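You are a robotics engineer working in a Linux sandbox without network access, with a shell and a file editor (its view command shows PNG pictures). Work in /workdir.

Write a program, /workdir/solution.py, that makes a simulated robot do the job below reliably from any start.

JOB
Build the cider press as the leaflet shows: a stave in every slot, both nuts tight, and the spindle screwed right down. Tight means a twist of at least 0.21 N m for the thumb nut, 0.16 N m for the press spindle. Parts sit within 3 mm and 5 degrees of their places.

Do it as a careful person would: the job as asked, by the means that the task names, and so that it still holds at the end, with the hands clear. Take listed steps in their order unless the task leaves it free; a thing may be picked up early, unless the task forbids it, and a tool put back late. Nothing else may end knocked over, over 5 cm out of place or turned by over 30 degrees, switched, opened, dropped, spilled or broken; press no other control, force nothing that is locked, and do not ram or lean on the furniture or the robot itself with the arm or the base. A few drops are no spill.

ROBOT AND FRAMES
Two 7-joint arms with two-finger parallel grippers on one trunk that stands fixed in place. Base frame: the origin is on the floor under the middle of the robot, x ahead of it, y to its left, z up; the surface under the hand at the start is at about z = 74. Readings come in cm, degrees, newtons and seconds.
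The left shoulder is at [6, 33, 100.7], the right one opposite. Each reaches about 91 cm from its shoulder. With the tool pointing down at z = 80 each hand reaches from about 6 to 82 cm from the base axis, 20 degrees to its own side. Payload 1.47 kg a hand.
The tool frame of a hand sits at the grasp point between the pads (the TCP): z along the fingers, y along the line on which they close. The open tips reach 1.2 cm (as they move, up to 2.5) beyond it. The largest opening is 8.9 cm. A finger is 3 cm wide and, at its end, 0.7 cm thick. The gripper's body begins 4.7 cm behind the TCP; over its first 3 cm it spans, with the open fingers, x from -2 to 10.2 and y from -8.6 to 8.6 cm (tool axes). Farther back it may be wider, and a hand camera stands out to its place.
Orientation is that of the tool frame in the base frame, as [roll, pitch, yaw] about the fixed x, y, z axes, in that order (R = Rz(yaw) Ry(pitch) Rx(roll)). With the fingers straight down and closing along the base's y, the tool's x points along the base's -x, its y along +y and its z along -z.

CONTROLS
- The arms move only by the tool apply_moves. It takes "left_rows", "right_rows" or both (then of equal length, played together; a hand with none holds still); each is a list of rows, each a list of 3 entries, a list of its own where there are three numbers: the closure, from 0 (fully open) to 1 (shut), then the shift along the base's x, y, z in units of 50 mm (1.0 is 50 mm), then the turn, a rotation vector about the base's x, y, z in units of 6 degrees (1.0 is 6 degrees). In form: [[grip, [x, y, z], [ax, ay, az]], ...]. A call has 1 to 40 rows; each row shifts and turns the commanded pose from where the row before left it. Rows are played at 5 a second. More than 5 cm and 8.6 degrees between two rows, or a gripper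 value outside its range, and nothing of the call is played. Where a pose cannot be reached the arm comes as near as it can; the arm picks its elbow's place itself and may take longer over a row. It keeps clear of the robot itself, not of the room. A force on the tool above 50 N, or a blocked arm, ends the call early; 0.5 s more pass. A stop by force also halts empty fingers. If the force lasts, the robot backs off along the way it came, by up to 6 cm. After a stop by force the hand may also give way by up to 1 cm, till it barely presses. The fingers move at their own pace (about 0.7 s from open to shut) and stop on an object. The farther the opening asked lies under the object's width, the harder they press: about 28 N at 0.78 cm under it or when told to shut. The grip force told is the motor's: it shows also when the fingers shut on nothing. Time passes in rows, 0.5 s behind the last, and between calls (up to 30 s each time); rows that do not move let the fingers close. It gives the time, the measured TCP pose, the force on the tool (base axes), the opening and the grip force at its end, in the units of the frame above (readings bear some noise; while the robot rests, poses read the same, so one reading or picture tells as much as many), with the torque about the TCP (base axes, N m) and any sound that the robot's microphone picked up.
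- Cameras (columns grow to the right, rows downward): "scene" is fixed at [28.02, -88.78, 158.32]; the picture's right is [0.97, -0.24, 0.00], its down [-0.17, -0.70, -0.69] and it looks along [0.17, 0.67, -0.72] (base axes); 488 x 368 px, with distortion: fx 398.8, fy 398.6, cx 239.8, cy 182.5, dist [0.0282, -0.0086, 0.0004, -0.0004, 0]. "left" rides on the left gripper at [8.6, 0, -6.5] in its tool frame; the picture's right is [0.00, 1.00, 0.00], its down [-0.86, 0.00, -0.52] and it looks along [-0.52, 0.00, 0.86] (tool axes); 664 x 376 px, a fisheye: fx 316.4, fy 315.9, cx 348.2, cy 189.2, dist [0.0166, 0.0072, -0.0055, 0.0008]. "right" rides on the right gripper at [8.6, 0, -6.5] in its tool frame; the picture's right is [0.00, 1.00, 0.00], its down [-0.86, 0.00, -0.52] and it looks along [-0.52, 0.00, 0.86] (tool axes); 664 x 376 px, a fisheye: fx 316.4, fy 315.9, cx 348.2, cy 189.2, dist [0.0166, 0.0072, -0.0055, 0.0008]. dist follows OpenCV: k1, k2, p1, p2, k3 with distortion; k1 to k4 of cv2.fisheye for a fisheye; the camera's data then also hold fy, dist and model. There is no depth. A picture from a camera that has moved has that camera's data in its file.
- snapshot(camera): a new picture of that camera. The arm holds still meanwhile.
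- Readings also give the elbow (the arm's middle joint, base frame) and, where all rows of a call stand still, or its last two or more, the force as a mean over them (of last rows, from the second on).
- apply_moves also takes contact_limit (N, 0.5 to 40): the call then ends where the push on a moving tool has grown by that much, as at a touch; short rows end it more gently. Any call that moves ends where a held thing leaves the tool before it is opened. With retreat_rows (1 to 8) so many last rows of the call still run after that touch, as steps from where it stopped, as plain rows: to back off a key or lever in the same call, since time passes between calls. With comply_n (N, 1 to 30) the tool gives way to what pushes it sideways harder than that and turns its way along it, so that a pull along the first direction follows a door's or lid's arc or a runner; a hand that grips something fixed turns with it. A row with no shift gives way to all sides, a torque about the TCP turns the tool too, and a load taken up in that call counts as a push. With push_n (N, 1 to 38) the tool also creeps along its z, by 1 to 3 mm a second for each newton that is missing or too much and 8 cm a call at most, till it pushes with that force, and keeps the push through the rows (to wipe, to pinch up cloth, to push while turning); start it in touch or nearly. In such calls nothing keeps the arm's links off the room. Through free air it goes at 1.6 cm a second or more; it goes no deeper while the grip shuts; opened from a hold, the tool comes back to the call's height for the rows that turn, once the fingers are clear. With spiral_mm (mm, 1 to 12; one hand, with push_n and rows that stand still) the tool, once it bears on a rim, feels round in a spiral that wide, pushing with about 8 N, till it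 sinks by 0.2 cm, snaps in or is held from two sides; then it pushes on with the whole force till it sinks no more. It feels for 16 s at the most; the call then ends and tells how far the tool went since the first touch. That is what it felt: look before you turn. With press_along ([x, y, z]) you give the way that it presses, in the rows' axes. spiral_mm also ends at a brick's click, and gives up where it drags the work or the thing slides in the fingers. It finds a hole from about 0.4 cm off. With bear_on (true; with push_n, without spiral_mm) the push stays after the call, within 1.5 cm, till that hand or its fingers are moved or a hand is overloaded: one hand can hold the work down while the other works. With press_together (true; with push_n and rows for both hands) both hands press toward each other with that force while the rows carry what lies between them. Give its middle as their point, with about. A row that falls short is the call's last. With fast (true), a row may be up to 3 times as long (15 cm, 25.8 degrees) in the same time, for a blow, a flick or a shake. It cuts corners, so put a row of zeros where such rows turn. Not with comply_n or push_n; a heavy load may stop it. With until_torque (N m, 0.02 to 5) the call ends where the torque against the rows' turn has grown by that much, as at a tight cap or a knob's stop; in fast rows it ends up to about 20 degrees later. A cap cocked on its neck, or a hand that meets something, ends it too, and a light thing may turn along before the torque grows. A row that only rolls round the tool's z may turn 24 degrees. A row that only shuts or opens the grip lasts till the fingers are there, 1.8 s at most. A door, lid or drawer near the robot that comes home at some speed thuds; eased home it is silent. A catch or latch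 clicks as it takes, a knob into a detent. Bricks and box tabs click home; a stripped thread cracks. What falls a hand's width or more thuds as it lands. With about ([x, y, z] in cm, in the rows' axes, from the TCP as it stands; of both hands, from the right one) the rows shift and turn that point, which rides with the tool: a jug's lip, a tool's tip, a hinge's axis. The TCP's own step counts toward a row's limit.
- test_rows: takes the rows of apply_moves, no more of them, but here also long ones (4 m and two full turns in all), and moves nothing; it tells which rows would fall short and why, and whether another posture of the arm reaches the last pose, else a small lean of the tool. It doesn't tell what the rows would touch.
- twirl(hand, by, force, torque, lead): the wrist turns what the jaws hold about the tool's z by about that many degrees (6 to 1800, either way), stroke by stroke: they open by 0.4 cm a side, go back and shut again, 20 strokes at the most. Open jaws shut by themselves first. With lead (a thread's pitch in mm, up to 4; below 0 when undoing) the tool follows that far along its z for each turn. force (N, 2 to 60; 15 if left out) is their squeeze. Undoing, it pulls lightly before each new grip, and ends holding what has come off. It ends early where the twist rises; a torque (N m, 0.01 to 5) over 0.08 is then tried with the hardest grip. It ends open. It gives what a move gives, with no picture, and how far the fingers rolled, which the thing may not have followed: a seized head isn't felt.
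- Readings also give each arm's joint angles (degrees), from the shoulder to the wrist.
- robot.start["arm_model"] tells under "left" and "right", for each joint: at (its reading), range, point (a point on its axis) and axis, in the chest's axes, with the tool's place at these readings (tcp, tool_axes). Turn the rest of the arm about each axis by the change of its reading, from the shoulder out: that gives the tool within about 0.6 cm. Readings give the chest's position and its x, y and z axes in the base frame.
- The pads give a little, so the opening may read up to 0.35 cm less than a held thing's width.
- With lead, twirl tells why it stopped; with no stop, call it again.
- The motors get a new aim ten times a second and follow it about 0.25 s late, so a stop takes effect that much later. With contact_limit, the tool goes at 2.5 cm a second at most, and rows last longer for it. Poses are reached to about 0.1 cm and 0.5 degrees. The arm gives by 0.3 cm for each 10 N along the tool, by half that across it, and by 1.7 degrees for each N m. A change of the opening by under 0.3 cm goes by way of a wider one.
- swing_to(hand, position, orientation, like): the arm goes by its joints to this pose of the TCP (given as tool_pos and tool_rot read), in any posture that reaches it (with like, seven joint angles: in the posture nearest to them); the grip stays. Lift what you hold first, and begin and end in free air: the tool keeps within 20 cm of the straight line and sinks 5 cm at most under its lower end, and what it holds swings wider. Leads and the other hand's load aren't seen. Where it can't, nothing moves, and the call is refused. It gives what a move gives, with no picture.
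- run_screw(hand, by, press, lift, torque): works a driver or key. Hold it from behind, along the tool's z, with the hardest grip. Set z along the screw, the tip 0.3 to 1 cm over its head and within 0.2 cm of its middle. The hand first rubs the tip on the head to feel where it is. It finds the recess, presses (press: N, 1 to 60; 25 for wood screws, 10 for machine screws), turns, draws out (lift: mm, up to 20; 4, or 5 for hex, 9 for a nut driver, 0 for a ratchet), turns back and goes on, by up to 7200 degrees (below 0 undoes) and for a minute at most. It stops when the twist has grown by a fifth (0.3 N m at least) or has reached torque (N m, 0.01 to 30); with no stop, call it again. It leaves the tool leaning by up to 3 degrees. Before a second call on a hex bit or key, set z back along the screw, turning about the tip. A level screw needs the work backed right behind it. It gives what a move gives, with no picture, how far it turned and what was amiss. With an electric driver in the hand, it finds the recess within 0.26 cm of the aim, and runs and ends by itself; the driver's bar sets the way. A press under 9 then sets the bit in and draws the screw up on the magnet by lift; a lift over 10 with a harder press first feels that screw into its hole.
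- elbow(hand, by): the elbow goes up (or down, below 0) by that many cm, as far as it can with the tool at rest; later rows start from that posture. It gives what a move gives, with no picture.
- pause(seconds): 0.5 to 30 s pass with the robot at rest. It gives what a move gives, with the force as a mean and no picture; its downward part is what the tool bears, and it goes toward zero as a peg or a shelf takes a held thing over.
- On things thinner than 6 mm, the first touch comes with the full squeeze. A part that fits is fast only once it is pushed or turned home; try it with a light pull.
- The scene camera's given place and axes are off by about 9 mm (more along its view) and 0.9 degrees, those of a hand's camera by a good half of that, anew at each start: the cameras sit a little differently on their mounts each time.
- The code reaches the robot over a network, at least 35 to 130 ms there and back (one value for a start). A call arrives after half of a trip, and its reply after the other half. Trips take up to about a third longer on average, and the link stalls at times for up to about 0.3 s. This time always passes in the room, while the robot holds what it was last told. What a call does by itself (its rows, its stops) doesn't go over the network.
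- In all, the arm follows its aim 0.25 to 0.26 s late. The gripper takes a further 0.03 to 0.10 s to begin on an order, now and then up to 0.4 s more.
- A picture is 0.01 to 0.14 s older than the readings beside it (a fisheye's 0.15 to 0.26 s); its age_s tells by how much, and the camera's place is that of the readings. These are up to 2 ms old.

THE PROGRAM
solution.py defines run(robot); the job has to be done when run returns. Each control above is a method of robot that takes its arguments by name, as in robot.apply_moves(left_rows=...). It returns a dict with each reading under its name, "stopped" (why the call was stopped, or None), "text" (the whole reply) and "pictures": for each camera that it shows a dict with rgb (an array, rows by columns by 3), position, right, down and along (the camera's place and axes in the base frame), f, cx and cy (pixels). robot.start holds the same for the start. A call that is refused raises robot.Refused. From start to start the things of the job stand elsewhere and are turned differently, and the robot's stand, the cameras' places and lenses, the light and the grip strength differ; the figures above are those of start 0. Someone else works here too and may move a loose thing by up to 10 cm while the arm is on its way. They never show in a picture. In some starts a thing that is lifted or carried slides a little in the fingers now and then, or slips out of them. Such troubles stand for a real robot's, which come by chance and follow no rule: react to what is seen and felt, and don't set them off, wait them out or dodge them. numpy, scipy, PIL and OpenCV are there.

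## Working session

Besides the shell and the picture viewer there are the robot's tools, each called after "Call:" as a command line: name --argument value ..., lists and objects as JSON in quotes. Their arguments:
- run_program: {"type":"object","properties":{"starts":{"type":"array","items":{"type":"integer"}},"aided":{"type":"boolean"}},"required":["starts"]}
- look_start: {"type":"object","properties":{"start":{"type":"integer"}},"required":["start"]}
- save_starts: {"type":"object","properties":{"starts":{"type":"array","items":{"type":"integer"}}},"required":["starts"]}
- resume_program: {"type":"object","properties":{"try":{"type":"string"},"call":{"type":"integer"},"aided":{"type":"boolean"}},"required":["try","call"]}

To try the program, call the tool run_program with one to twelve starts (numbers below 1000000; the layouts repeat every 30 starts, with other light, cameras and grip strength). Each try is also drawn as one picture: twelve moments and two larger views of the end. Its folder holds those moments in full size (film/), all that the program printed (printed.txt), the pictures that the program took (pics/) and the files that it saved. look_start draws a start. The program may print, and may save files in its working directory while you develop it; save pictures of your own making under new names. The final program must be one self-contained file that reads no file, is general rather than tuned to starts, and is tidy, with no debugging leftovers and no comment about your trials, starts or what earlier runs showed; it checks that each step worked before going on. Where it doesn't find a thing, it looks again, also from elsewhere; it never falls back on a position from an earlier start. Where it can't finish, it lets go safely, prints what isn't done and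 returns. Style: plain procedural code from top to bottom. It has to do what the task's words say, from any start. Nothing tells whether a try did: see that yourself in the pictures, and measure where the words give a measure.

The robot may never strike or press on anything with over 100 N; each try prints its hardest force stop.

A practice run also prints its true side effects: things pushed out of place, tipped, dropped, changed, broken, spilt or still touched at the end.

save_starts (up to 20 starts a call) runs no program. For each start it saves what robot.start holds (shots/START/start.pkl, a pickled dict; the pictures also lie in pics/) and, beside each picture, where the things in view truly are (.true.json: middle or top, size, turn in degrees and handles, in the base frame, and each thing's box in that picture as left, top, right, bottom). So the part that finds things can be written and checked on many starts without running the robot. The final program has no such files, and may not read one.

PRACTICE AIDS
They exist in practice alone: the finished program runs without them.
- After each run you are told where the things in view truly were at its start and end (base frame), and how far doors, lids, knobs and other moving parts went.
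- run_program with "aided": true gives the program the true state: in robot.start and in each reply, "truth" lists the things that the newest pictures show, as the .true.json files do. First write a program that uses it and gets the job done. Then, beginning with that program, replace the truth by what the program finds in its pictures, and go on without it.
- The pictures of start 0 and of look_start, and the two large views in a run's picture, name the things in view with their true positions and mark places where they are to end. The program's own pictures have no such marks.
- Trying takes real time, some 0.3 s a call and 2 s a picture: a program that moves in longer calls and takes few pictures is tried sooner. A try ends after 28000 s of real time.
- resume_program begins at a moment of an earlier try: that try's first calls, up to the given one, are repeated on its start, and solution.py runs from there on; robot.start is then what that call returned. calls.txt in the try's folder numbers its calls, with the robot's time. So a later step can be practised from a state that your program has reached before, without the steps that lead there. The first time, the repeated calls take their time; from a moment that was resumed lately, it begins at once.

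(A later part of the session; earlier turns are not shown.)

Call:
run_program --starts '[420,421,422,423,424,425,426,427,428,429,430,431]'

```text
start 420: the program ran to its end; ended at 1057 s after 586 calls; force stops 0; side effects: none; picture: runs/039_start420/film.png
truly, at the start (base frame, cm): oak stave middle [38.9, 17.7, 79.8], turned -78.0 degrees; oak stave middle [39.8, 13.8, 79.8], turned -78.0 degrees; oak stave middle [40.6, 9.9, 79.8], turned -78.0 degrees; oak stave middle [44.6, 19.0, 79.8], turned -78.0 degrees; oak stave middle [45.4, 15.0, 79.8], turned -78.0 degrees; oak stave middle [46.3, 11.1, 79.8], turned -78.0 degrees; oak stave middle [40.8, -30.4, 79.8], turned -83.0 degrees; oak stave middle [41.3, -34.3, 79.8], turned -83.0 degrees; oak stave middle [41.8, -38.3, 79.8], turned -83.0 degrees; oak stave middle [46.5, -29.6, 79.8], turned -83.0 degrees; oak stave middle [47.0, -33.6, 79.8], turned -83.0 degrees; oak stave middle [47.5, -37.6, 79.8], turned -83.0 degrees; pressing plate middle [49.9, -54.0, 77.0], turned -99.0 degrees; spacer block middle [56.7, -28.3, 75.5], turned 168.0 degrees; iron thrust block middle [34.8, -35.8, 75.6], turned -171.0 degrees; basket hoop middle [62.4, 14.9, 75.0], turned -119.0 degrees
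truly, at the end (base frame, cm): oak stave middle [38.9, 17.7, 79.8], turned -78.0 degrees; oak stave middle [39.8, 13.8, 79.8], turned -78.0 degrees; oak stave middle [40.6, 9.9, 79.8], turned -78.0 degrees; oak stave middle [44.6, 19.0, 79.8], turned -78.0 degrees; oak stave middle [45.4, 15.0, 79.8], turned -78.0 degrees; oak stave middle [46.3, 11.1, 79.8], turned -78.0 degrees; oak stave middle [40.9, -30.5, 79.8], turned -83.0 degrees; oak stave middle [41.4, -34.5, 79.8], turned -83.0 degrees; oak stave middle [41.8, -38.5, 79.8], turned -83.0 degrees; oak stave middle [46.7, -29.9, 79.8], turned -83.0 degrees; oak stave middle [47.1, -33.8, 79.8], turned -83.0 degrees; oak stave middle [47.6, -37.8, 79.8], turned -83.0 degrees; pressing plate middle [53.5, -10.0, 81.8], turned -73.0 degrees; spacer block middle [53.5, -10.0, 81.7], turned -160.0 degrees; iron thrust block middle [48.4, -22.4, 75.9], turned 151.0 degrees; basket hoop middle [62.4, 14.9, 75.0], turned -119.0 degrees
Trying again, as the plate is not where it was.
Trying again, as the plate has slipped out of the fingers.
Trying again, as the spacer has slipped out of the fingers.
Trying again, as the thrust block has slipped out of the fingers.
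GAVE UP the thrust block is nowhere to be seen
Trying again, as the beam has slipped out of the fingers.
Trying again, as the nut has slipped out of the fingers.
Trying again, as the nut has slipped out of the fingers.
The press is built.

start 421: the program ran to its end; ended at 727 s after 380 calls; force stops 0; side effects: none; picture: runs/039_start421/film.png
truly, at the start (base frame, cm): oak stave middle [48.2, 32.2, 79.8], turned -122.0 degrees; oak stave middle [46.1, 28.8, 79.8], turned -122.0 degrees; oak stave middle [44.0, 25.4, 79.8], turned -122.0 degrees; oak stave middle [53.1, 29.2, 79.8], turned -122.0 degrees; oak stave middle [51.0, 25.8, 79.8], turned -122.0 degrees; oak stave middle [48.9, 22.3, 79.8], turned -122.0 degrees; oak stave middle [49.1, -12.6, 79.8], turned -99.0 degrees; oak stave middle [48.5, -16.6, 79.8], turned -99.0 degrees; oak stave middle [47.9, -20.5, 79.8], turned -99.0 degrees; oak stave middle [54.9, -13.5, 79.8], turned -99.0 degrees; oak stave middle [54.2, -17.5, 79.8], turned -99.0 degrees; oak stave middle [53.6, -21.4, 79.8], turned -99.0 degrees; pressing plate middle [47.4, -34.1, 77.0], turned 167.0 degrees; spacer block middle [70.0, -21.6, 75.5], turned -94.0 degrees; iron thrust block middle [58.8, -35.1, 75.6], turned -170.0 degrees; basket hoop middle [68.4, 28.3, 75.0], turned 147.0 degrees
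truly, at the end (base frame, cm): oak stave middle [48.2, 32.2, 79.8], turned -122.0 degrees; oak stave middle [46.1, 28.8, 79.8], turned -122.0 degrees; oak stave middle [44.0, 25.4, 79.8], turned -122.0 degrees; oak stave middle [53.1, 29.2, 79.8], turned -122.0 degrees; oak stave middle [51.0, 25.8, 79.8], turned -122.0 degrees; oak stave middle [48.9, 22.3, 79.8], turned -122.0 degrees; oak stave middle [49.1, -12.6, 79.8], turned -99.0 degrees; oak stave middle [48.5, -16.6, 79.8], turned -99.0 degrees; oak stave middle [47.9, -20.5, 79.8], turned -99.0 degrees; oak stave middle [54.9, -13.5, 79.8], turned -99.0 degrees; oak stave middle [54.2, -17.5, 79.8], turned -99.0 degrees; oak stave middle [53.6, -21.4, 79.8], turned -99.0 degrees; pressing plate middle [58.4, 5.0, 81.8], turned 159.0 degrees; spacer block middle [58.5, 5.0, 81.7], turned 172.0 degrees; iron thrust block middle [58.5, 4.9, 84.8], turned -98.0 degrees; basket hoop middle [68.4, 28.2, 75.0], turned 147.0 degrees
Trying again, as the plate has slipped out of the fingers.
Trying again, as the thrust block has slipped out of the fingers.
Trying again, as the nut has slipped out of the fingers.
Trying again, as the spindle has slipped out of the fingers.
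The press is built.

start 422: the program ran to its end; ended at 667 s after 343 calls; force stops 0; side effects: none; picture: runs/039_start422/film.png
truly, at the start (base frame, cm): oak stave middle [32.6, 19.8, 79.8], turned -90.0 degrees; oak stave middle [32.7, 15.8, 79.8], turned -90.0 degrees; oak stave middle [32.7, 11.8, 79.8], turned -90.0 degrees; oak stave middle [38.4, 19.8, 79.8], turned -90.0 degrees; oak stave middle [38.5, 15.8, 79.8], turned -90.0 degrees; oak stave middle [38.5, 11.8, 79.8], turned -90.0 degrees; oak stave middle [36.5, -32.3, 79.8], turned -70.0 degrees; oak stave middle [37.8, -36.1, 79.8], turned -70.0 degrees; oak stave middle [39.2, -39.9, 79.8], turned -70.0 degrees; oak stave middle [41.9, -30.4, 79.8], turned -70.0 degrees; oak stave middle [43.3, -34.2, 79.8], turned -70.0 degrees; oak stave middle [44.6, -37.9, 79.8], turned -70.0 degrees; pressing plate middle [59.4, -29.2, 77.0], turned -49.0 degrees; spacer block middle [72.9, -44.4, 75.5], turned -64.0 degrees; iron thrust block middle [29.6, -31.7, 75.6], turned -107.0 degrees; basket hoop middle [52.6, 11.1, 75.0], turned 31.0 degrees
truly, at the end (base frame, cm): oak stave middle [32.6, 19.8, 79.8], turned -90.0 degrees; oak stave middle [32.7, 15.8, 79.8], turned -90.0 degrees; oak stave middle [32.7, 11.8, 79.8], turned -90.0 degrees; oak stave middle [38.4, 19.8, 79.8], turned -90.0 degrees; oak stave middle [38.5, 15.8, 79.8], turned -90.0 degrees; oak stave middle [38.5, 11.8, 79.8], turned -90.0 degrees; oak stave middle [36.5, -32.3, 79.8], turned -70.0 degrees; oak stave middle [37.8, -36.1, 79.8], turned -70.0 degrees; oak stave middle [39.2, -39.9, 79.8], turned -70.0 degrees; oak stave middle [41.9, -30.4, 79.8], turned -70.0 degrees;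 oak stave middle [43.3, -34.2, 79.8], turned -70.0 degrees; oak stave middle [44.6, -37.9, 79.8], turned -70.0 degrees; pressing plate middle [48.5, -9.9, 81.8], turned -26.0 degrees; spacer block middle [48.5, -10.0, 81.7], turned -83.0 degrees; iron thrust block middle [48.5, -9.9, 84.8], turned -17.0 degrees; basket hoop middle [52.6, 11.1, 75.0], turned 31.0 degrees
Trying again, as the plate has slipped out of the fingers.
Trying again, as the spacer has slipped out of the fingers.
Trying again, as the spindle has slipped out of the fingers.
The press is built.

start 423: the program ran to its end; ended at 1232 s after 703 calls; force stops 0; side effects: none; picture: runs/039_start423/film.png
truly, at the start (base frame, cm): oak stave middle [33.7, 13.0, 79.8], turned -65.0 degrees; oak stave middle [35.3, 9.3, 79.8], turned -65.0 degrees; oak stave middle [37.0, 5.7, 79.8], turned -65.0 degrees; oak stave middle [38.9, 15.4, 79.8], turned -65.0 degrees; oak stave middle [40.6, 11.7, 79.8], turned -65.0 degrees; oak stave middle [42.3, 8.1, 79.8], turned -65.0 degrees; oak stave middle [35.2, -28.2, 79.8], turned -121.0 degrees; oak stave middle [33.2, -31.6, 79.8], turned -121.0 degrees; oak stave middle [31.2, -35.1, 79.8], turned -121.0 degrees; oak stave middle [40.2, -31.1, 79.8], turned -121.0 degrees; oak stave middle [38.2, -34.6, 79.8], turned -121.0 degrees; oak stave middle [36.1, -38.0, 79.8], turned -121.0 degrees; pressing plate middle [62.5, -23.1, 77.0], turned 105.0 degrees; spacer block middle [37.8, -58.4, 75.5], turned 91.0 degrees; iron thrust block middle [33.2, -48.4, 75.6], turned -178.0 degrees; basket hoop middle [61.3, 7.5, 75.0], turned 59.0 degrees
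truly, at the end (base frame, cm): oak stave middle [33.7, 13.0, 79.8], turned -65.0 degrees; oak stave middle [35.3, 9.3, 79.8], turned -65.0 degrees; oak stave middle [37.0, 5.7, 79.8], turned -65.0 degrees; oak stave middle [38.9, 15.4, 79.8], turned -65.0 degrees; oak stave middle [40.6, 11.7, 79.8], turned -65.0 degrees; oak stave middle [42.3, 8.1, 79.8], turned -65.0 degrees; oak stave middle [34.6, -29.8, 80.1], turned -120.0 degrees; oak stave middle [32.7, -32.5, 80.0], turned -120.0 degrees; oak stave middle [31.1, -35.3, 79.9], turned -120.0 degrees; oak stave middle [40.0, -31.6, 79.9], turned -120.0 degrees; oak stave middle [38.2, -34.6, 79.8], turned -120.0 degrees; oak stave middle [36.2, -38.0, 79.8], turned -120.0 degrees; pressing plate middle [48.5, -10.0, 81.8], turned 129.0 degrees; spacer block middle [48.5, -10.0, 81.7], turned 20.0 degrees; iron thrust block middle [48.5, -9.9, 84.8], turned -117.0 degrees; basket hoop middle [61.4, 7.6, 75.0], turned 59.0 degrees
Trying again, as the spacer has slipped out of the fingers.
Trying again, as the beam has slipped out of the fingers.
Trying again, as the nut has slipped out of the fingers.
Trying again, as the nut has slipped out of the fingers.
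GAVE UP no hand can bring the nut to its place
Trying again, as the spindle is not where it was.
Trying again, as the spindle has slipped out of the fingers.
GAVE UP the spindle is nowhere to be seen
The press is built.

start 424: the program ran to its end; ended at 1112 s after 607 calls; force stops 0; side effects: none; picture: runs/039_start424/film.png
truly, at the start (base frame, cm): oak stave middle [41.8, 16.8, 79.8], turned -86.0 degrees; oak stave middle [42.1, 12.8, 79.8], turned -86.0 degrees; oak stave middle [42.3, 8.9, 79.8], turned -86.0 degrees; oak stave middle [47.6, 17.2, 79.8], turned -86.0 degrees; oak stave middle [47.8, 13.2, 79.8], turned -86.0 degrees; oak stave middle [48.1, 9.2, 79.8], turned -86.0 degrees; oak stave middle [55.2, -22.4, 79.8], turned -87.0 degrees; oak stave middle [55.4, -26.4, 79.8], turned -87.0 degrees; oak stave middle [55.6, -30.4, 79.8], turned -87.0 degrees; oak stave middle [61.0, -22.1, 79.8], turned -87.0 degrees; oak stave middle [61.2, -26.1, 79.8], turned -87.0 degrees; oak stave middle [61.4, -30.1, 79.8], turned -87.0 degrees; pressing plate middle [44.0, -37.7, 77.0], turned -14.0 degrees; spacer block middle [58.4, -43.6, 75.5], turned 89.0 degrees; iron thrust block middle [46.6, -55.1, 75.6], turned -175.0 degrees; basket hoop middle [66.2, 15.4, 75.0], turned -69.0 degrees
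truly, at the end (base frame, cm): oak stave middle [41.8, 16.8, 79.8], turned -86.0 degrees; oak stave middle [42.1, 12.8, 79.8], turned -86.0 degrees; oak stave middle [42.3, 8.9, 79.8], turned -86.0 degrees; oak stave middle [47.6, 17.2, 79.8], turned -86.0 degrees; oak stave middle [47.8, 13.2, 79.8], turned -86.0 degrees; oak stave middle [48.1, 9.2, 79.8], turned -86.0 degrees; oak stave middle [55.2, -22.4, 79.8], turned -87.0 degrees; oak stave middle [55.4, -26.4, 79.8], turned -87.0 degrees; oak stave middle [55.6, -30.4, 79.8], turned -87.0 degrees; oak stave middle [61.0, -22.1, 79.8], turned -87.0 degrees; oak stave middle [61.2, -26.1, 79.8], turned -87.0 degrees; oak stave middle [61.4, -30.1, 79.8], turned -87.0 degrees; pressing plate middle [58.5, -5.0, 81.8], turned -75.0 degrees; spacer block middle [58.5, -5.0, 81.7], turned 102.0 degrees; iron thrust block middle [58.5, -5.1, 84.8], turned -115.0 degrees; basket hoop middle [66.2, 15.4, 75.0], turned -69.0 degrees
Trying again, as the plate has slipped out of the fingers.
Trying again, as the spacer has slipped out of the fingers.
Trying again, as the fingers touched something on their way down to the beam.
Trying again, as the nut has slipped out of the fingers.
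GAVE UP the nut is nowhere to be seen
Trying again, as the spindle has slipped out of the fingers.
GAVE UP the spindle is nowhere to be seen
The press is built.

start 425: the program ran to its end; ended at 883 s after 497 calls; force stops 0; side effects: none; picture: runs/039_start425/film.png
truly, at the start (base frame, cm): oak stave middle [41.6, 18.6, 79.8], turned -110.0 degrees; oak stave middle [40.2, 14.8, 79.8], turned -110.0 degrees; oak stave middle [38.9, 11.0, 79.8], turned -110.0 degrees; oak stave middle [47.0, 16.6, 79.8], turned -110.0 degrees; oak stave middle [45.7, 12.9, 79.8], turned -110.0 degrees; oak stave middle [44.3, 9.1, 79.8], turned -110.0 degrees; oak stave middle [40.7, -29.9, 79.8], turned -91.0 degrees; oak stave middle [40.6, -33.9, 79.8], turned -91.0 degrees; oak stave middle [40.6, -37.9, 79.8], turned -91.0 degrees; oak stave middle [46.5, -30.0, 79.8], turned -91.0 degrees; oak stave middle [46.4, -34.0, 79.8], turned -91.0 degrees; oak stave middle [46.4, -38.0, 79.8], turned -91.0 degrees; pressing plate middle [38.4, -18.2, 77.0], turned 12.0 degrees; spacer block middle [43.1, -45.4, 75.5], turned 153.0 degrees; iron thrust block middle [68.6, -56.5, 75.6], turned -149.0 degrees; basket hoop middle [69.0, 7.7, 75.0], turned 103.0 degrees
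truly, at the end (base frame, cm): oak stave middle [41.6, 18.6, 79.8], turned -110.0 degrees; oak stave middle [40.2, 14.8, 79.8], turned -110.0 degrees; oak stave middle [38.9, 11.0, 79.8], turned -110.0 degrees; oak stave middle [47.0, 16.6, 79.8], turned -110.0 degrees; oak stave middle [45.7, 12.9, 79.8], turned -110.0 degrees; oak stave middle [44.3, 9.1, 79.8], turned -110.0 degrees; oak stave middle [40.7, -29.9, 79.8], turned -91.0 degrees; oak stave middle [40.6, -33.9, 79.8], turned -91.0 degrees; oak stave middle [40.6, -37.9, 79.8], turned -91.0 degrees; oak stave middle [46.5, -30.0, 79.8], turned -91.0 degrees; oak stave middle [46.4, -34.0, 79.8], turned -91.0 degrees; oak stave middle [46.4, -38.0, 79.8], turned -91.0 degrees; pressing plate middle [53.5, -10.0, 81.8], turned 33.0 degrees; spacer block middle [53.6, -9.9, 81.7], turned -117.0 degrees; iron thrust block middle [53.5, -10.0, 84.8], turned 72.0 degrees; basket hoop middle [69.0, 7.7, 75.0], turned 103.0 degrees
Trying again, as the thrust block has slipped out of the fingers.
Trying again, as the nut has slipped out of the fingers.
Trying again, as the spindle has slipped out of the fingers.
The press is built.

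start 426: the program ran to its end; ended at 1445 s after 937 calls; force stops 0; side effects: cp yoke is still touched; picture: runs/039_start426/film.png
truly, at the start (base frame, cm): oak stave middle [41.8, 18.5, 79.8], turned -102.0 degrees; oak stave middle [40.9, 14.6, 79.8], turned -102.0 degrees; oak stave middle [40.1, 10.7, 79.8], turned -102.0 degrees; oak stave middle [47.4, 17.3, 79.8], turned -102.0 degrees; oak stave middle [46.6, 13.4, 79.8], turned -102.0 degrees; oak stave middle [45.8, 9.5, 79.8], turned -102.0 degrees; oak stave middle [48.1, -23.2, 79.8], turned -78.0 degrees; oak stave middle [48.9, -27.1, 79.8], turned -78.0 degrees; oak stave middle [49.7, -31.0, 79.8], turned -78.0 degrees; oak stave middle [53.7, -22.0, 79.8], turned -78.0 degrees; oak stave middle [54.6, -25.9, 79.8], turned -78.0 degrees; oak stave middle [55.4, -29.8, 79.8], turned -78.0 degrees; pressing plate middle [66.9, -23.0, 77.0], turned -13.0 degrees; spacer block middle [40.7, -3.0, 75.5], turned -145.0 degrees; iron thrust block middle [45.5, -46.8, 75.6], turned 24.0 degrees; basket hoop middle [64.9, 22.4, 75.0], turned 34.0 degrees
truly, at the end (base frame, cm): oak stave middle [41.8, 18.5, 79.8], turned -102.0 degrees; oak stave middle [40.9, 14.6, 79.8], turned -102.0 degrees; oak stave middle [40.1, 10.7, 79.8], turned -102.0 degrees; oak stave middle [47.4, 17.3, 79.8], turned -102.0 degrees; oak stave middle [46.6, 13.4, 79.8], turned -102.0 degrees; oak stave middle [45.8, 9.5, 79.8], turned -102.0 degrees; oak stave middle [48.1, -23.2, 79.8], turned -78.0 degrees; oak stave middle [48.9, -27.1, 79.8], turned -78.0 degrees; oak stave middle [49.7, -31.0, 79.8], turned -78.0 degrees; oak stave middle [53.7, -22.0, 79.8], turned -78.0 degrees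; oak stave middle [54.6, -25.9, 79.8], turned -78.0 degrees; oak stave middle [55.4, -29.8, 79.8], turned -78.0 degrees; pressing plate middle [58.6, 0.0, 81.8], turned 36.0 degrees; spacer block middle [58.6, 0.0, 81.7], turned 168.0 degrees; iron thrust block middle [58.5, 0.0, 84.8], turned 70.0 degrees; basket hoop middle [64.9, 22.4, 75.0], turned 34.0 degrees
moved.
Trying again, as the robot refused: it found no way there; nothing moved.
Trying again, as the robot refused: it found no way there; nothing moved.
Trying again, as the robot refused: it found no way there; nothing moved.
Trying again, as the robot refused: it found no way there; nothing moved.
Trying again, as the robot refused: it found no way there; nothing moved.
Trying again, as the robot refused: it found no way there; nothing moved.
Trying again, as the robot refused: it found no way there; nothing moved.
Trying again, as the robot refused: it found no way there; nothing moved.
Trying again, as the robot refused: it found no way there; nothing moved.
Trying again, as the robot refused: it found no way there; nothing moved.
Trying again, as the robot refused: it found no way there; nothing moved.
Trying again, as the robot refused: it found no way there; nothing moved.
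Trying again, as the robot refused: it found no way there; nothing moved.
Trying again, as the robot refused: it found no way there; nothing moved.
Trying again, as the robot refused: it found no way there; nothing moved.
Trying again, as the robot refused: it found no way there; nothing moved.
Trying again, as the robot refused: it found no way there; nothing moved.
Trying again, as the robot refused: it found no way there; nothing moved.
Trying again, as the robot refused: it found no way there; nothing moved.
Trying again, as the robot refused: it found no way there; nothing moved.
GAVE UP the nut is not in its place after many tries
Trying again, as the spindle did not meet its seat.
Trying again, as the spindle is not where it was.
Trying again, as the spindle did not meet its seat.
Trying again, as the fingers touched something on their way down to the spindle.
Trying again, as the fingers touched something on their way down to the spindle.
Trying again, as the fingers touched something on their way down to the spindle.
Trying again, as the fingers touched something on their way down to the spindle.
Trying again, as the fingers touched something on their way down to the spindle.
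Trying again, as the fingers touched something on their way down to the spindle.
Trying again, as the fingers touched something on their way down to the spindle.
Trying again, as the fingers touched something on their way down to the spindle.
Trying again, as the fingers touched something on their way down to the spindle.
GAVE UP the spindle is not in its place after many tries
The press is built.

start 427: the program ran to its end; ended at 1136 s after 616 calls; force stops 0; side effects: none; picture: runs/039_start427/film.png
truly, at the start (base frame, cm): oak stave middle [31.5, 31.2, 79.8], turned -65.0 degrees; oak stave middle [33.1, 27.6, 79.8], turned -65.0 degrees; oak stave middle [34.8, 23.9, 79.8], turned -65.0 degrees; oak stave middle [36.7, 33.6, 79.8], turned -65.0 degrees; oak stave middle [38.4, 30.0, 79.8], turned -65.0 degrees; oak stave middle [40.1, 26.4, 79.8], turned -65.0 degrees; oak stave middle [36.5, -7.1, 79.8], turned -90.0 degrees; oak stave middle [36.5, -11.1, 79.8], turned -90.0 degrees; oak stave middle [36.5, -15.1, 79.8], turned -90.0 degrees; oak stave middle [42.3, -7.2, 79.8], turned -90.0 degrees; oak stave middle [42.3, -11.2, 79.8], turned -90.0 degrees; oak stave middle [42.3, -15.2, 79.8], turned -90.0 degrees; pressing plate middle [51.1, -47.3, 77.0], turned -35.0 degrees; spacer block middle [45.2, -33.9, 75.5], turned -70.0 degrees; iron thrust block middle [28.6, -6.7, 75.6], turned 163.0 degrees; basket hoop middle [55.8, 25.2, 75.0], turned -88.0 degrees
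truly, at the end (base frame, cm): oak stave middle [31.5, 31.2, 79.8], turned -65.0 degrees; oak stave middle [33.1, 27.6, 79.8], turned -65.0 degrees; oak stave middle [34.8, 23.9, 79.8], turned -65.0 degrees; oak stave middle [36.7, 33.6, 79.8], turned -65.0 degrees; oak stave middle [38.4, 30.0, 79.8], turned -65.0 degrees; oak stave middle [40.1, 26.4, 79.8], turned -65.0 degrees; oak stave middle [36.5, -7.1, 79.8], turned -90.0 degrees; oak stave middle [36.5, -11.1, 79.8], turned -90.0 degrees; oak stave middle [36.5, -15.1, 79.8], turned -90.0 degrees; oak stave middle [42.3, -7.2, 79.8], turned -90.0 degrees; oak stave middle [42.3, -11.2, 79.8], turned -90.0 degrees; oak stave middle [42.3, -15.2, 79.8], turned -90.0 degrees; pressing plate middle [48.3, 5.2, 81.8], turned 20.0 degrees; spacer block middle [48.2, 5.3, 81.7], turned 6.0 degrees; iron thrust block middle [48.4, 5.2, 84.8], turned 100.0 degrees; basket hoop middle [55.8, 25.3, 75.0], turned -88.0 degrees
Trying again, as the spacer has slipped out of the fingers.
Trying again, as the thrust block has slipped out of the fingers.
Trying again, as the thrust block has slipped out of the fingers.
Trying again, as the nut has slipped out of the fingers.
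Trying again, as the spindle has slipped out of the fingers.
The press is built.

start 428: the program ran to its end; ended at 822 s after 449 calls; force stops 0; side effects: none; picture: runs/039_start428/film.png
truly, at the start (base frame, cm): oak stave middle [50.5, 20.9, 79.8], turned -122.0 degrees; oak stave middle [48.4, 17.5, 79.8], turned -122.0 degrees; oak stave middle [46.3, 14.1, 79.8], turned -122.0 degrees; oak stave middle [55.5, 17.9, 79.8], turned -122.0 degrees; oak stave middle [53.4, 14.5, 79.8], turned -122.0 degrees; oak stave middle [51.2, 11.1, 79.8], turned -122.0 degrees; oak stave middle [44.7, -23.3, 79.8], turned -91.0 degrees; oak stave middle [44.6, -27.3, 79.8], turned -91.0 degrees; oak stave middle [44.5, -31.3, 79.8], turned -91.0 degrees; oak stave middle [50.4, -23.4, 79.8], turned -91.0 degrees; oak stave middle [50.4, -27.4, 79.8], turned -91.0 degrees; oak stave middle [50.3, -31.4, 79.8], turned -91.0 degrees; pressing plate middle [65.0, -31.9, 77.0], turned -117.0 degrees; spacer block middle [51.6, -48.7, 75.5], turned -156.0 degrees; iron thrust block middle [62.1, -59.0, 75.6], turned 40.0 degrees; basket hoop middle [69.3, 9.6, 75.0], turned -92.0 degrees
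truly, at the end (base frame, cm): oak stave middle [50.5, 20.9, 79.8], turned -122.0 degrees; oak stave middle [48.4, 17.5, 79.8], turned -122.0 degrees; oak stave middle [46.3, 14.1, 79.8], turned -122.0 degrees; oak stave middle [55.5, 17.9, 79.8], turned -122.0 degrees; oak stave middle [53.4, 14.5, 79.8], turned -122.0 degrees; oak stave middle [51.2, 11.1, 79.8], turned -122.0 degrees; oak stave middle [44.7, -23.3, 79.8], turned -91.0 degrees; oak stave middle [44.6, -27.3, 79.8], turned -91.0 degrees; oak stave middle [44.5, -31.3, 79.8], turned -91.0 degrees; oak stave middle [50.4, -23.4, 79.8], turned -91.0 degrees; oak stave middle [50.4, -27.4, 79.8], turned -91.0 degrees; oak stave middle [50.3, -31.4, 79.8], turned -91.0 degrees; pressing plate middle [63.5, -10.0, 81.8], turned -110.0 degrees; spacer block middle [63.5, -10.0, 81.7], turned -140.0 degrees; iron thrust block middle [63.5, -10.1, 84.8], turned 86.0 degrees; basket hoop middle [69.3, 9.6, 75.0], turned -92.0 degrees
Trying again, as the plate is not where it was.
Trying again, as the plate has slipped out of the fingers.
Trying again, as the spacer has slipped out of the fingers.
Trying again, as the beam has slipped out of the fingers.
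Trying again, as the nut did not meet its seat.
Trying again, as the spindle has slipped out of the fingers.
GAVE UP no hand can bring the spindle to its place
The press is built.

start 429: the program ran to its end; ended at 888 s after 470 calls; force stops 0; side effects: none; picture: runs/039_start429/film.png
truly, at the start (base frame, cm): oak stave middle [29.7, 20.4, 79.8], turned -89.0 degrees; oak stave middle [29.7, 16.4, 79.8], turned -89.0 degrees; oak stave middle [29.8, 12.4, 79.8], turned -89.0 degrees; oak stave middle [35.5, 20.5, 79.8], turned -89.0 degrees; oak stave middle [35.5, 16.5, 79.8], turned -89.0 degrees; oak stave middle [35.6, 12.5, 79.8], turned -89.0 degrees; oak stave middle [43.9, -20.0, 79.8], turned -82.0 degrees; oak stave middle [44.5, -24.0, 79.8], turned -82.0 degrees; oak stave middle [45.1, -28.0, 79.8], turned -82.0 degrees; oak stave middle [49.7, -19.2, 79.8], turned -82.0 degrees; oak stave middle [50.2, -23.2, 79.8], turned -82.0 degrees; oak stave middle [50.8, -27.1, 79.8], turned -82.0 degrees; pressing plate middle [62.9, -22.5, 77.0], turned -97.0 degrees; spacer block middle [64.8, 0.4, 75.5], turned 167.0 degrees; iron thrust block middle [62.3, -12.5, 75.6], turned -16.0 degrees; basket hoop middle [48.6, 21.5, 75.0], turned -103.0 degrees
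truly, at the end (base frame, cm): oak stave middle [29.7, 20.4, 79.8], turned -89.0 degrees; oak stave middle [29.7, 16.4, 79.8], turned -89.0 degrees; oak stave middle [29.8, 12.4, 79.8], turned -89.0 degrees; oak stave middle [35.5, 20.5, 79.8], turned -89.0 degrees; oak stave middle [35.5, 16.5, 79.8], turned -89.0 degrees; oak stave middle [35.6, 12.5, 79.8], turned -89.0 degrees; oak stave middle [43.9, -20.0, 79.8], turned -82.0 degrees; oak stave middle [44.5, -24.0, 79.8], turned -82.0 degrees; oak stave middle [45.1, -28.0, 79.8], turned -82.0 degrees; oak stave middle [49.7, -19.2, 79.8], turned -82.0 degrees; oak stave middle [50.2, -23.2, 79.8], turned -82.0 degrees; oak stave middle [50.8, -27.1, 79.8], turned -82.0 degrees; pressing plate middle [48.5, 0.0, 81.8], turned 129.0 degrees; spacer block middle [48.5, 0.0, 81.7], turned 22.0 degrees; iron thrust block middle [48.6, 0.0, 84.8], turned 126.0 degrees; basket hoop middle [48.6, 21.5, 75.0], turned -103.0 degrees
Trying again, as the plate has slipped out of the fingers.
Trying again, as the spacer has slipped out of the fingers.
Trying again, as the thrust block has slipped out of the fingers.
Trying again, as the nut has slipped out of the fingers.
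Trying again, as the nut has slipped out of the fingers.
GAVE UP no hand can bring the nut to its place
The press is built.

start 430: the program ran to its end; ended at 839 s after 447 calls; force stops 0; side effects: none; picture: runs/039_start430/film.png
truly, at the start (base frame, cm): oak stave middle [56.6, 35.1, 79.8], turned -117.0 degrees; oak stave middle [54.8, 31.5, 79.8], turned -117.0 degrees; oak stave middle [53.0, 28.0, 79.8], turned -117.0 degrees; oak stave middle [61.8, 32.5, 79.8], turned -117.0 degrees; oak stave middle [60.0, 28.9, 79.8], turned -117.0 degrees; oak stave middle [58.1, 25.3, 79.8], turned -117.0 degrees; oak stave middle [52.7, -8.7, 79.8], turned -114.0 degrees; oak stave middle [51.0, -12.3, 79.8], turned -114.0 degrees; oak stave middle [49.4, -16.0, 79.8], turned -114.0 degrees; oak stave middle [58.0, -11.0, 79.8], turned -114.0 degrees; oak stave middle [56.4, -14.7, 79.8], turned -114.0 degrees; oak stave middle [54.8, -18.3, 79.8], turned -114.0 degrees; pressing plate middle [79.2, 9.6, 77.0], turned 106.0 degrees; spacer block middle [80.4, -3.5, 75.5], turned -155.0 degrees; iron thrust block middle [61.8, -31.7, 75.6], turned 149.0 degrees; basket hoop middle [78.3, 26.5, 75.0], turned 93.0 degrees
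truly, at the end (base frame, cm): oak stave middle [56.6, 35.1, 79.8], turned -117.0 degrees; oak stave middle [54.8, 31.5, 79.8], turned -117.0 degrees; oak stave middle [53.0, 28.0, 79.8], turned -117.0 degrees; oak stave middle [61.8, 32.5, 79.8], turned -117.0 degrees; oak stave middle [60.0, 28.9, 79.8], turned -117.0 degrees; oak stave middle [58.1, 25.3, 79.8], turned -117.0 degrees; oak stave middle [52.7, -8.7, 79.8], turned -114.0 degrees; oak stave middle [51.0, -12.3, 79.8], turned -114.0 degrees; oak stave middle [49.4, -16.0, 79.8], turned -114.0 degrees; oak stave middle [58.0, -11.0, 79.8], turned -114.0 degrees; oak stave middle [56.4, -14.7, 79.8], turned -114.0 degrees; oak stave middle [54.8, -18.3, 79.8], turned -114.0 degrees; pressing plate middle [63.6, 5.0, 81.8], turned 93.0 degrees; spacer block middle [63.6, 5.0, 81.7], turned 134.0 degrees; basket hoop middle [78.3, 26.5, 75.0], turned 93.0 degrees; cross beam middle [63.6, 5.0, 90.3], turned 90.0 degrees
Trying again, as the fingers touched something on their way down to the plate.
Trying again, as the plate has slipped out of the fingers.
Trying again, as the thrust block has slipped out of the fingers.
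Trying again, as the nut has slipped out of the fingers.
GAVE UP no hand can bring the nut to its place
The press is built.

start 431: the program ran to its end; ended at 1035 s after 556 calls; force stops 0; side effects: none; picture: runs/039_start431/film.png
truly, at the start (base frame, cm): oak stave middle [38.2, 35.8, 79.8], turned -95.0 degrees; oak stave middle [37.8, 31.8, 79.8], turned -95.0 degrees; oak stave middle [37.5, 27.8, 79.8], turned -95.0 degrees; oak stave middle [43.9, 35.3, 79.8], turned -95.0 degrees; oak stave middle [43.6, 31.4, 79.8], turned -95.0 degrees; oak stave middle [43.3, 27.4, 79.8], turned -95.0 degrees; oak stave middle [34.9, -10.5, 79.8], turned -91.0 degrees; oak stave middle [34.8, -14.5, 79.8], turned -91.0 degrees; oak stave middle [34.8, -18.5, 79.8], turned -91.0 degrees; oak stave middle [40.7, -10.6, 79.8], turned -91.0 degrees; oak stave middle [40.6, -14.6, 79.8], turned -91.0 degrees; oak stave middle [40.6, -18.5, 79.8], turned -91.0 degrees; pressing plate middle [39.1, 0.1, 77.0], turned -18.0 degrees; spacer block middle [55.6, -34.7, 75.5], turned 90.0 degrees; iron thrust block middle [42.3, -34.6, 75.6], turned -96.0 degrees; basket hoop middle [65.2, 29.6, 75.0], turned -79.0 degrees
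truly, at the end (base frame, cm): oak stave middle [38.2, 35.8, 79.8], turned -95.0 degrees; oak stave middle [37.8, 31.8, 79.8], turned -95.0 degrees; oak stave middle [37.5, 27.8, 79.8], turned -95.0 degrees; oak stave middle [43.9, 35.3, 79.8], turned -95.0 degrees; oak stave middle [43.6, 31.4, 79.8], turned -95.0 degrees; oak stave middle [43.3, 27.4, 79.8], turned -95.0 degrees; oak stave middle [34.9, -10.5, 79.8], turned -91.0 degrees; oak stave middle [34.8, -14.5, 79.8], turned -91.0 degrees; oak stave middle [34.7, -18.5, 79.8], turned -91.0 degrees; oak stave middle [39.9, -10.6, 79.8], turned -91.0 degrees; oak stave middle [39.9, -14.5, 79.8], turned -91.0 degrees; oak stave middle [40.5, -18.5, 79.8], turned -91.0 degrees; pressing plate middle [53.5, 5.0, 81.8], turned 22.0 degrees; spacer block middle [53.5, 5.0, 81.7], turned 135.0 degrees; iron thrust block middle [53.6, 5.0, 84.8], turned -72.0 degrees; basket hoop middle [65.1, 29.7, 75.0], turned -79.0 degrees
Trying again, as the plate has slipped out of the fingers.
Trying again, as the thrust block has slipped out of the fingers.
Trying again, as the beam has slipped out of the fingers.
Trying again, as the spindle has slipped out of the fingers.
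Trying again, as the fingers did not close on the spindle as expected.
Trying again, as the fingers did not close on the spindle as expected.
The press is built.
```

```bash
cd /workdir && ls runs | tail -15 && wc -l src/*.py && cat runs/039_start426/log.txt | head -150
```

```text
037_start410
037_start411
038_start407
039_start420
039_start421
039_start422
039_start423
039_start424
039_start425
039_start426
039_start427
039_start428
039_start429
039_start430
039_start431
  106 src/10_head.py
  193 src/20_shapes.py
  221 src/25_motion.py
  221 src/30_vision.py
   86 src/35_hunt.py
  153 src/40_survey.py
  250 src/50_plan.py
  343 src/60_handle.py
  100 src/90_run.py
 1673 total
[0 0s] park right [62.2, -25.3, -23.2, 116.6, -9.7, 87.0, -138.5]
[2 7s] joints right [10.4, 20.1, -47.5, 72.4, 14.6, 93.9, -9.7]
[3 9s]    parked [-24.2, 15.1, -1.1, 72.5, 0.1, 92.4, -0.3]
[6 17s] joints left [1.1, -39.1, -13.0, 135.0, 2.1, 56.8, -21.9]
[7 17s] picture 1
[9 21s] joints left [6.2, 6.0, -14.4, 95.1, 12.5, 52.9, -23.2]
[10 21s] picture 2
[12 25s] joints left [24.4, 10.2, -1.3, 89.6, -7.6, 53.4, 16.3]
[13 25s] picture 3
[15 29s] joints left [30.7, -25.8, 4.6, 126.3, -11.9, 54.8, 30.1]
[16 29s] picture 4
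[16 29s] park left [30.7, -25.8, 4.6, 126.3, -11.9, 54.8, 30.1]
[18 35s] joints left [5.1, 17.9, -39.6, 73.1, 11.6, 93.0, -7.5]
[19 37s]    parked [-24.9, 14.7, -0.2, 73.3, 0.1, 91.9, -0.1]
[22 42s] joints right [-16.5, -37.8, -0.2, 134.6, 14.3, 58.7, -31.5]
[23 42s] picture 5
[25 48s] joints right [-12.8, 5.8, 6.0, 95.2, 9.3, 52.5, -20.9]
[26 48s] picture 6
[28 52s] joints right [7.7, 10.2, 17.3, 90.3, -12.3, 53.2, 18.9]
[29 52s] picture 7
[31 56s] joints right [10.5, -28.3, 20.6, 126.8, 0.0, 53.4, 21.0]
[32 56s] picture 8
[32 56s]    deck left 0.85 [58.25 -0.17 73.93  0.    0.   -0.16]
[32 56s]    deck left 0.85 [58.15 -0.11 73.96  0.    0.   -0.05]
[32 56s]    deck left 0.78 [58.28 -0.   73.77  0.    0.   -0.45]
[32 56s]    deck left 0.91 [58.43 -0.12 73.68  0.    0.   -0.24]
[32 56s]    deck right 0.88 [58.77 -0.6  73.25  0.    0.   -0.3 ]
[32 56s]    deck right 0.88 [58.7  -0.43 73.24  0.    0.   -0.4 ]
[32 56s]    deck right 1.0 [58.54 -0.51 73.16  0.    0.   -0.41]
[32 56s]    deck right 0.97 [58.65 -0.64 73.38  0.    0.   -0.3 ]
[32 56s] find leaflet
[32 56s]   leaflet 0.82 [82.4 14.4 74.   0.   0.  -5.7]
[32 56s] find rack
[32 56s]   candidate 0.81 [ 51.75 -26.61  74.     0.     0.   -78.26]
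[32 56s]   candidate 0.84 [43.84 13.86 74.    0.    0.   77.88]
[32 56s]   candidate 0.5 [ 50.93 -22.69  74.     0.     0.   -78.26]
[32 56s] find rack
[32 56s]   candidate 0.82 [ 51.72 -26.63  74.     0.     0.   -78.26]
[32 56s]   candidate 0.51 [ 50.91 -22.71  74.     0.     0.   -78.29]
[32 56s] find beam
[32 56s]   candidate 0.85 [68.1  38.34 74.    0.    0.   -2.96]
[32 56s]   candidate 0.64 [70.28 38.22 74.    0.    0.   -2.85]
[32 56s]   candidate 0.58 [65.78 38.46 74.    0.    0.   -2.95]
[32 56s]   candidate 0.49 [78.64 37.79 74.    0.    0.   -3.15]
[32 56s]   candidate 0.43 [57.48 38.88 74.    0.    0.   -2.8 ]
[32 56s] find hoop
[32 56s]   candidate 0.93 [64.92 22.25 74.    0.    0.   -0.5 ]
[32 56s] find plate
[32 56s]   candidate 0.93 [ 66.88 -23.11  74.     0.     0.    -0.5 ]
[32 56s]   candidate 0.27 [ 70.09 -36.96  74.     0.     0.    -0.5 ]
[32 56s] find spindle
[32 56s]   candidate 0.84 [ 58.44 -39.79  74.     0.     0.    -1.58]
[32 56s]   candidate 0.34 [ 84.06  14.07  74.     0.     0.   -12.32]
[32 56s]   candidate 0.38 [ 82.32  -0.63  74.     0.     0.   -30.56]
[32 56s] find spacer
[32 56s]   candidate 0.93 [40.8  -3.17 74.    0.    0.   -0.5 ]
[32 56s] find thrust block
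[32 56s]   candidate 0.9 [ 45.58 -46.95  74.     0.     0.    -0.5 ]
[32 56s] find nut
[32 56s]   candidate 0.81 [61.04 58.19 74.    0.    0.   -0.5 ]
[32 56s]   candidate 0.86 [44.38 44.11 74.    0.    0.   -0.5 ]
[32 56s] find nut
[32 56s]   candidate 0.82 [61.05 58.18 74.    0.    0.   -0.5 ]
[32 56s]   candidate 0.98 [ 69.08 -36.19  74.     0.     0.     0.02]
[32 56s]   candidate 0.35 [ 69.13 -33.47  74.     0.     0.    -2.09]
[32 56s]   candidate 0.46 [ 71.83 -36.16  74.     0.     0.     0.86]
[32 56s]   candidate 0.21 [ 88.42 -65.86  74.     0.     0.     0.93]
[32 56s]   candidate 0.19 [ 81.47 -65.94  74.     0.     0.     0.54]
[35 78s] joints right [15.9, 36.2, 23.2, 80.2, -14.7, 66.5, 139.0]
[36 78s] picture 9
[38 82s] joints right [6.8, 36.5, 35.4, 83.9, -22.1, 66.6, 78.8]
[39 82s] picture 10
[41 85s] joints right [-2.5, 39.2, 47.3, 85.7, -30.2, 68.4, 17.8]
[42 85s] picture 11
[44 89s] joints right [-8.0, 45.9, 57.1, 82.5, -39.3, 73.0, -44.2]
[45 89s] picture 12
[47 93s] joints right [-9.2, 54.0, 66.1, 77.3, -49.0, 79.1, -105.5]
[48 93s] picture 13
[48 93s] park right [-9.2, 54.0, 66.1, 77.3, -49.0, 79.1, -105.5]
[51 101s] joints right [-63.0, 20.5, 50.5, 72.7, -15.6, 93.6, 9.5]
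[52 103s]    parked [-25.4, 15.1, 0.3, 72.6, 0.2, 92.5, -0.3]
[55 112s] joints left [9.0, 38.5, 31.9, 79.3, -21.0, 68.0, -119.4]
[56 112s] picture 14
[58 116s] joints left [15.4, 33.5, 20.9, 84.0, -12.5, 65.0, -58.5]
[59 116s] picture 15
[61 120s] joints left [24.4, 30.6, 10.2, 86.8, -6.0, 63.0, 3.5]
[62 120s] picture 16
[64 123s] joints left [33.5, 31.9, -0.4, 84.2, 0.4, 63.9, 65.7]
[65 123s] picture 17
[67 127s] joints left [41.3, 35.2, -11.4, 79.6, 7.3, 66.0, 126.7]
[68 127s] picture 18
[68 127s]    deck left 0.85 [58.69 -0.31 73.95  0.    0.   -0.05]
[68 127s]    deck left 0.86 [58.55 -0.39 73.79  0.    0.    0.19]
[68 127s]    deck left 0.8 [58.56 -0.23 73.71  0.    0.   -0.11]
[68 127s]    deck left 0.92 [58.71 -0.23 73.85  0.    0.   -0.05]
[68 127s]    deck right 0.88 [58.64 -0.11 73.96  0.    0.   -0.05]
[68 127s]    deck right 0.88 [58.58 -0.05 73.97  0.    0.   -0.1 ]
[68 127s]    deck right 1.0 [58.58 -0.13 73.79  0.    0.   -0.07]
[68 127s]    deck right 0.97 [58.69 -0.15 73.93  0.    0.   -0.02]
[68 127s]    deck right 0.99 [58.26 -0.01 74.04  0.    0.   -0.05]
[68 127s]    deck right 0.98 [58.4  -0.27 74.04  0.    0.   -0.1 ]
[68 127s]    deck right 0.97 [58.69 -0.22 74.    0.    0.   -0.06]
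[68 127s]    deck right 0.99 [58.75  0.07 74.03  0.    0.   -0.11]
[68 127s]    deck right 0.99 [58.56  0.26 74.04  0.    0.   -0.13]
[68 127s]    deck left 0.99 [58.31  0.12 74.    0.    0.   -0.1 ]
[68 127s]    deck left 0.95 [58.32 -0.12 74.    0.    0.   -0.09]
[68 127s]    deck left 0.83 [58.52 -0.22 73.99  0.    0.   -0.04]
[68 127s]    deck left 0.85 [58.7  -0.11 73.98  0.    0.   -0.01]
[68 127s]    deck left 0.97 [58.65  0.16 74.    0.    0.   -0.07]
[68 127s] mounts [array([ 0.13,  0.11, -0.05,  0.3 , -0.21, -0.29]), array([-0.46, -0.23, -0.53, -0.22, -0.24, -0.38])]
[68 127s] things [('base', array([58.5 , -0.01, -0.01]), 0.87), ('leaflet', array([82.29, 11.99, -6.52]), 0.54), ('rack', array([43.78, 14.02, 77.77]), 0.8), ('rack', array([ 51.73, -26.43, -78.23]), 0.77), ('beam', array([68.15, 38.54, -2.87]), 0.88), ('hoop', array([64.91, 22.4 , -0.5 ]), 0.89), ('plate', array([ 66.84, -22.9 ,  -0.5 ]), 0.89), ('spindle', array([ 58.4 , -39.58,  -1.13]), 0.8), ('spacer', array([40.71, -3.01, -0.5 ]), 0.94), ('thrust block', array([ 45.49, -46.76,  -0.5 ]), 0.77), ('nut', array([44.27, 44.25, -0.5 ]), 0.75), ('nut', array([60.9 , 58.31, -0.5 ]), 0.8), ('holder', array([ 68.95, -35.96,  -0.05]), 0.94)]
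[68 127s] PLAN plate right 1.4 1.59 1.6 lead 0.0 leans [0, 0] [  58.5    -0.01   78.8    -0.     -0.   -150.01]
[68 127s] park left [41.3, 35.2, -11.4, 79.6, 7.3, 66.0, 126.7]
[71 141s] joints left [-3.5, 16.4, -27.9, 73.0, 7.7, 92.4, -5.1]
[72 142s]    parked [-24.3, 14.9, -1.1, 72.9, 0.2, 92.2, -0.3]
[75 149s] joints right [-1.1, 34.3, 13.7, 86.7, -8.8, 60.0, 0.4]
[76 149s] picture 19
[76 149s]   candidate 0.94 [ 66.9  -22.98  74.     0.     0.    -0.5 ]
[76 149s]   candidate 0.94 [ 66.9  -22.98  74.     0.     0.    -0.5 ]
[76 149s] sight plate 0.1 [ 66.9  -22.98  74.     0.     0.    -0.5 ]
[79 155s] picture 20
[79 155s]   candidate 0.93 [ 66.87 -22.98  74.     0.     0.    -0.5 ]
[79 155s]   candidate 0.93 [ 66.87 -22.98  74.     0.     0.    -0.5 ]
[79 155s] sight plate 0.03 [ 66.87 -22.98  74.     0.     0.    -0.5 ]
[79 155s] grip error [ 0.09 -0.07  0.06 -0.1  -0.1  -0.2 ]
[80 156s] gripped 1.62 28.4 [0.1, -0.6, -0.1]
[82 160s] DEV DROP at [  65.83   -6.36   85.76 -175.59  -38.61   -0.09] 5 10
[83 162s] MISHAP the plate has slipped out of the fingers
[88 171s] joints right [4.1, 42.0, 37.3, 60.9, -23.9, 84.0, -118.0]
[89 171s] picture 21
[91 175s] joints right [12.9, 44.9, 25.0, 52.1, -17.5, 85.9, -56.4]
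[92 175s] picture 22
[94 179s] joints right [6.2, 19.5, 20.8, 95.3, -9.1, 51.4, 5.7]
[95 179s] picture 23
[97 183s] joints right [18.7, 43.2, 8.2, 52.4, -5.8, 84.7, 66.1]
[98 183s] picture 24
[100 187s] joints right [24.4, 37.1, -2.6, 62.2, 1.8, 80.6, 127.9]
[101 187s] picture 25
[101 187s] hunt scores [0.7  0.7  0.7  0.69 0.69]
[101 187s]    evidence [(276, 1.0), (270, 1.0), (275, 1.0), (273, 1.0), (272, 1.0), (71, -1.0), (69, -1.0), (71, -1.0), (69, -1.0), (73, -1.0), (-166, 1.0), (-148, 1.0)]
[101 187s] locate plate 0.94 [ 66.57 -13.36  74.69] tilt 0.3
[101 187s] PLAN plate right 1.2 1.59 1.6 lead 0.0 leans [10, 10] [  58.5    -0.01   78.8    -0.     -0.   -150.01]
[104 196s] joints right [8.9, 48.1, 12.3, 62.0, -3.9, 78.9, 33.7]
[106 201s] grip error [ 0.01 -0.    0.05  0.06  0.06 -0.18]
[107 203s] gripped 1.6 27.9 [-0.6, -0.9, -0.2]
[110 208s] joints right [19.4, 47.0, 20.9, 66.4, -14.6, 79.2, 9.3]
[113 212s]    ease 0 [ 0.04 -0.03  0.04] [-0.06 -0.1   0.23]
[114 214s] stopped 
[114 214s] slide -0.02 [0.7, -0.4, 0.4] [0.03, -0.06, -0.05]
[117 217s] picture 26
```

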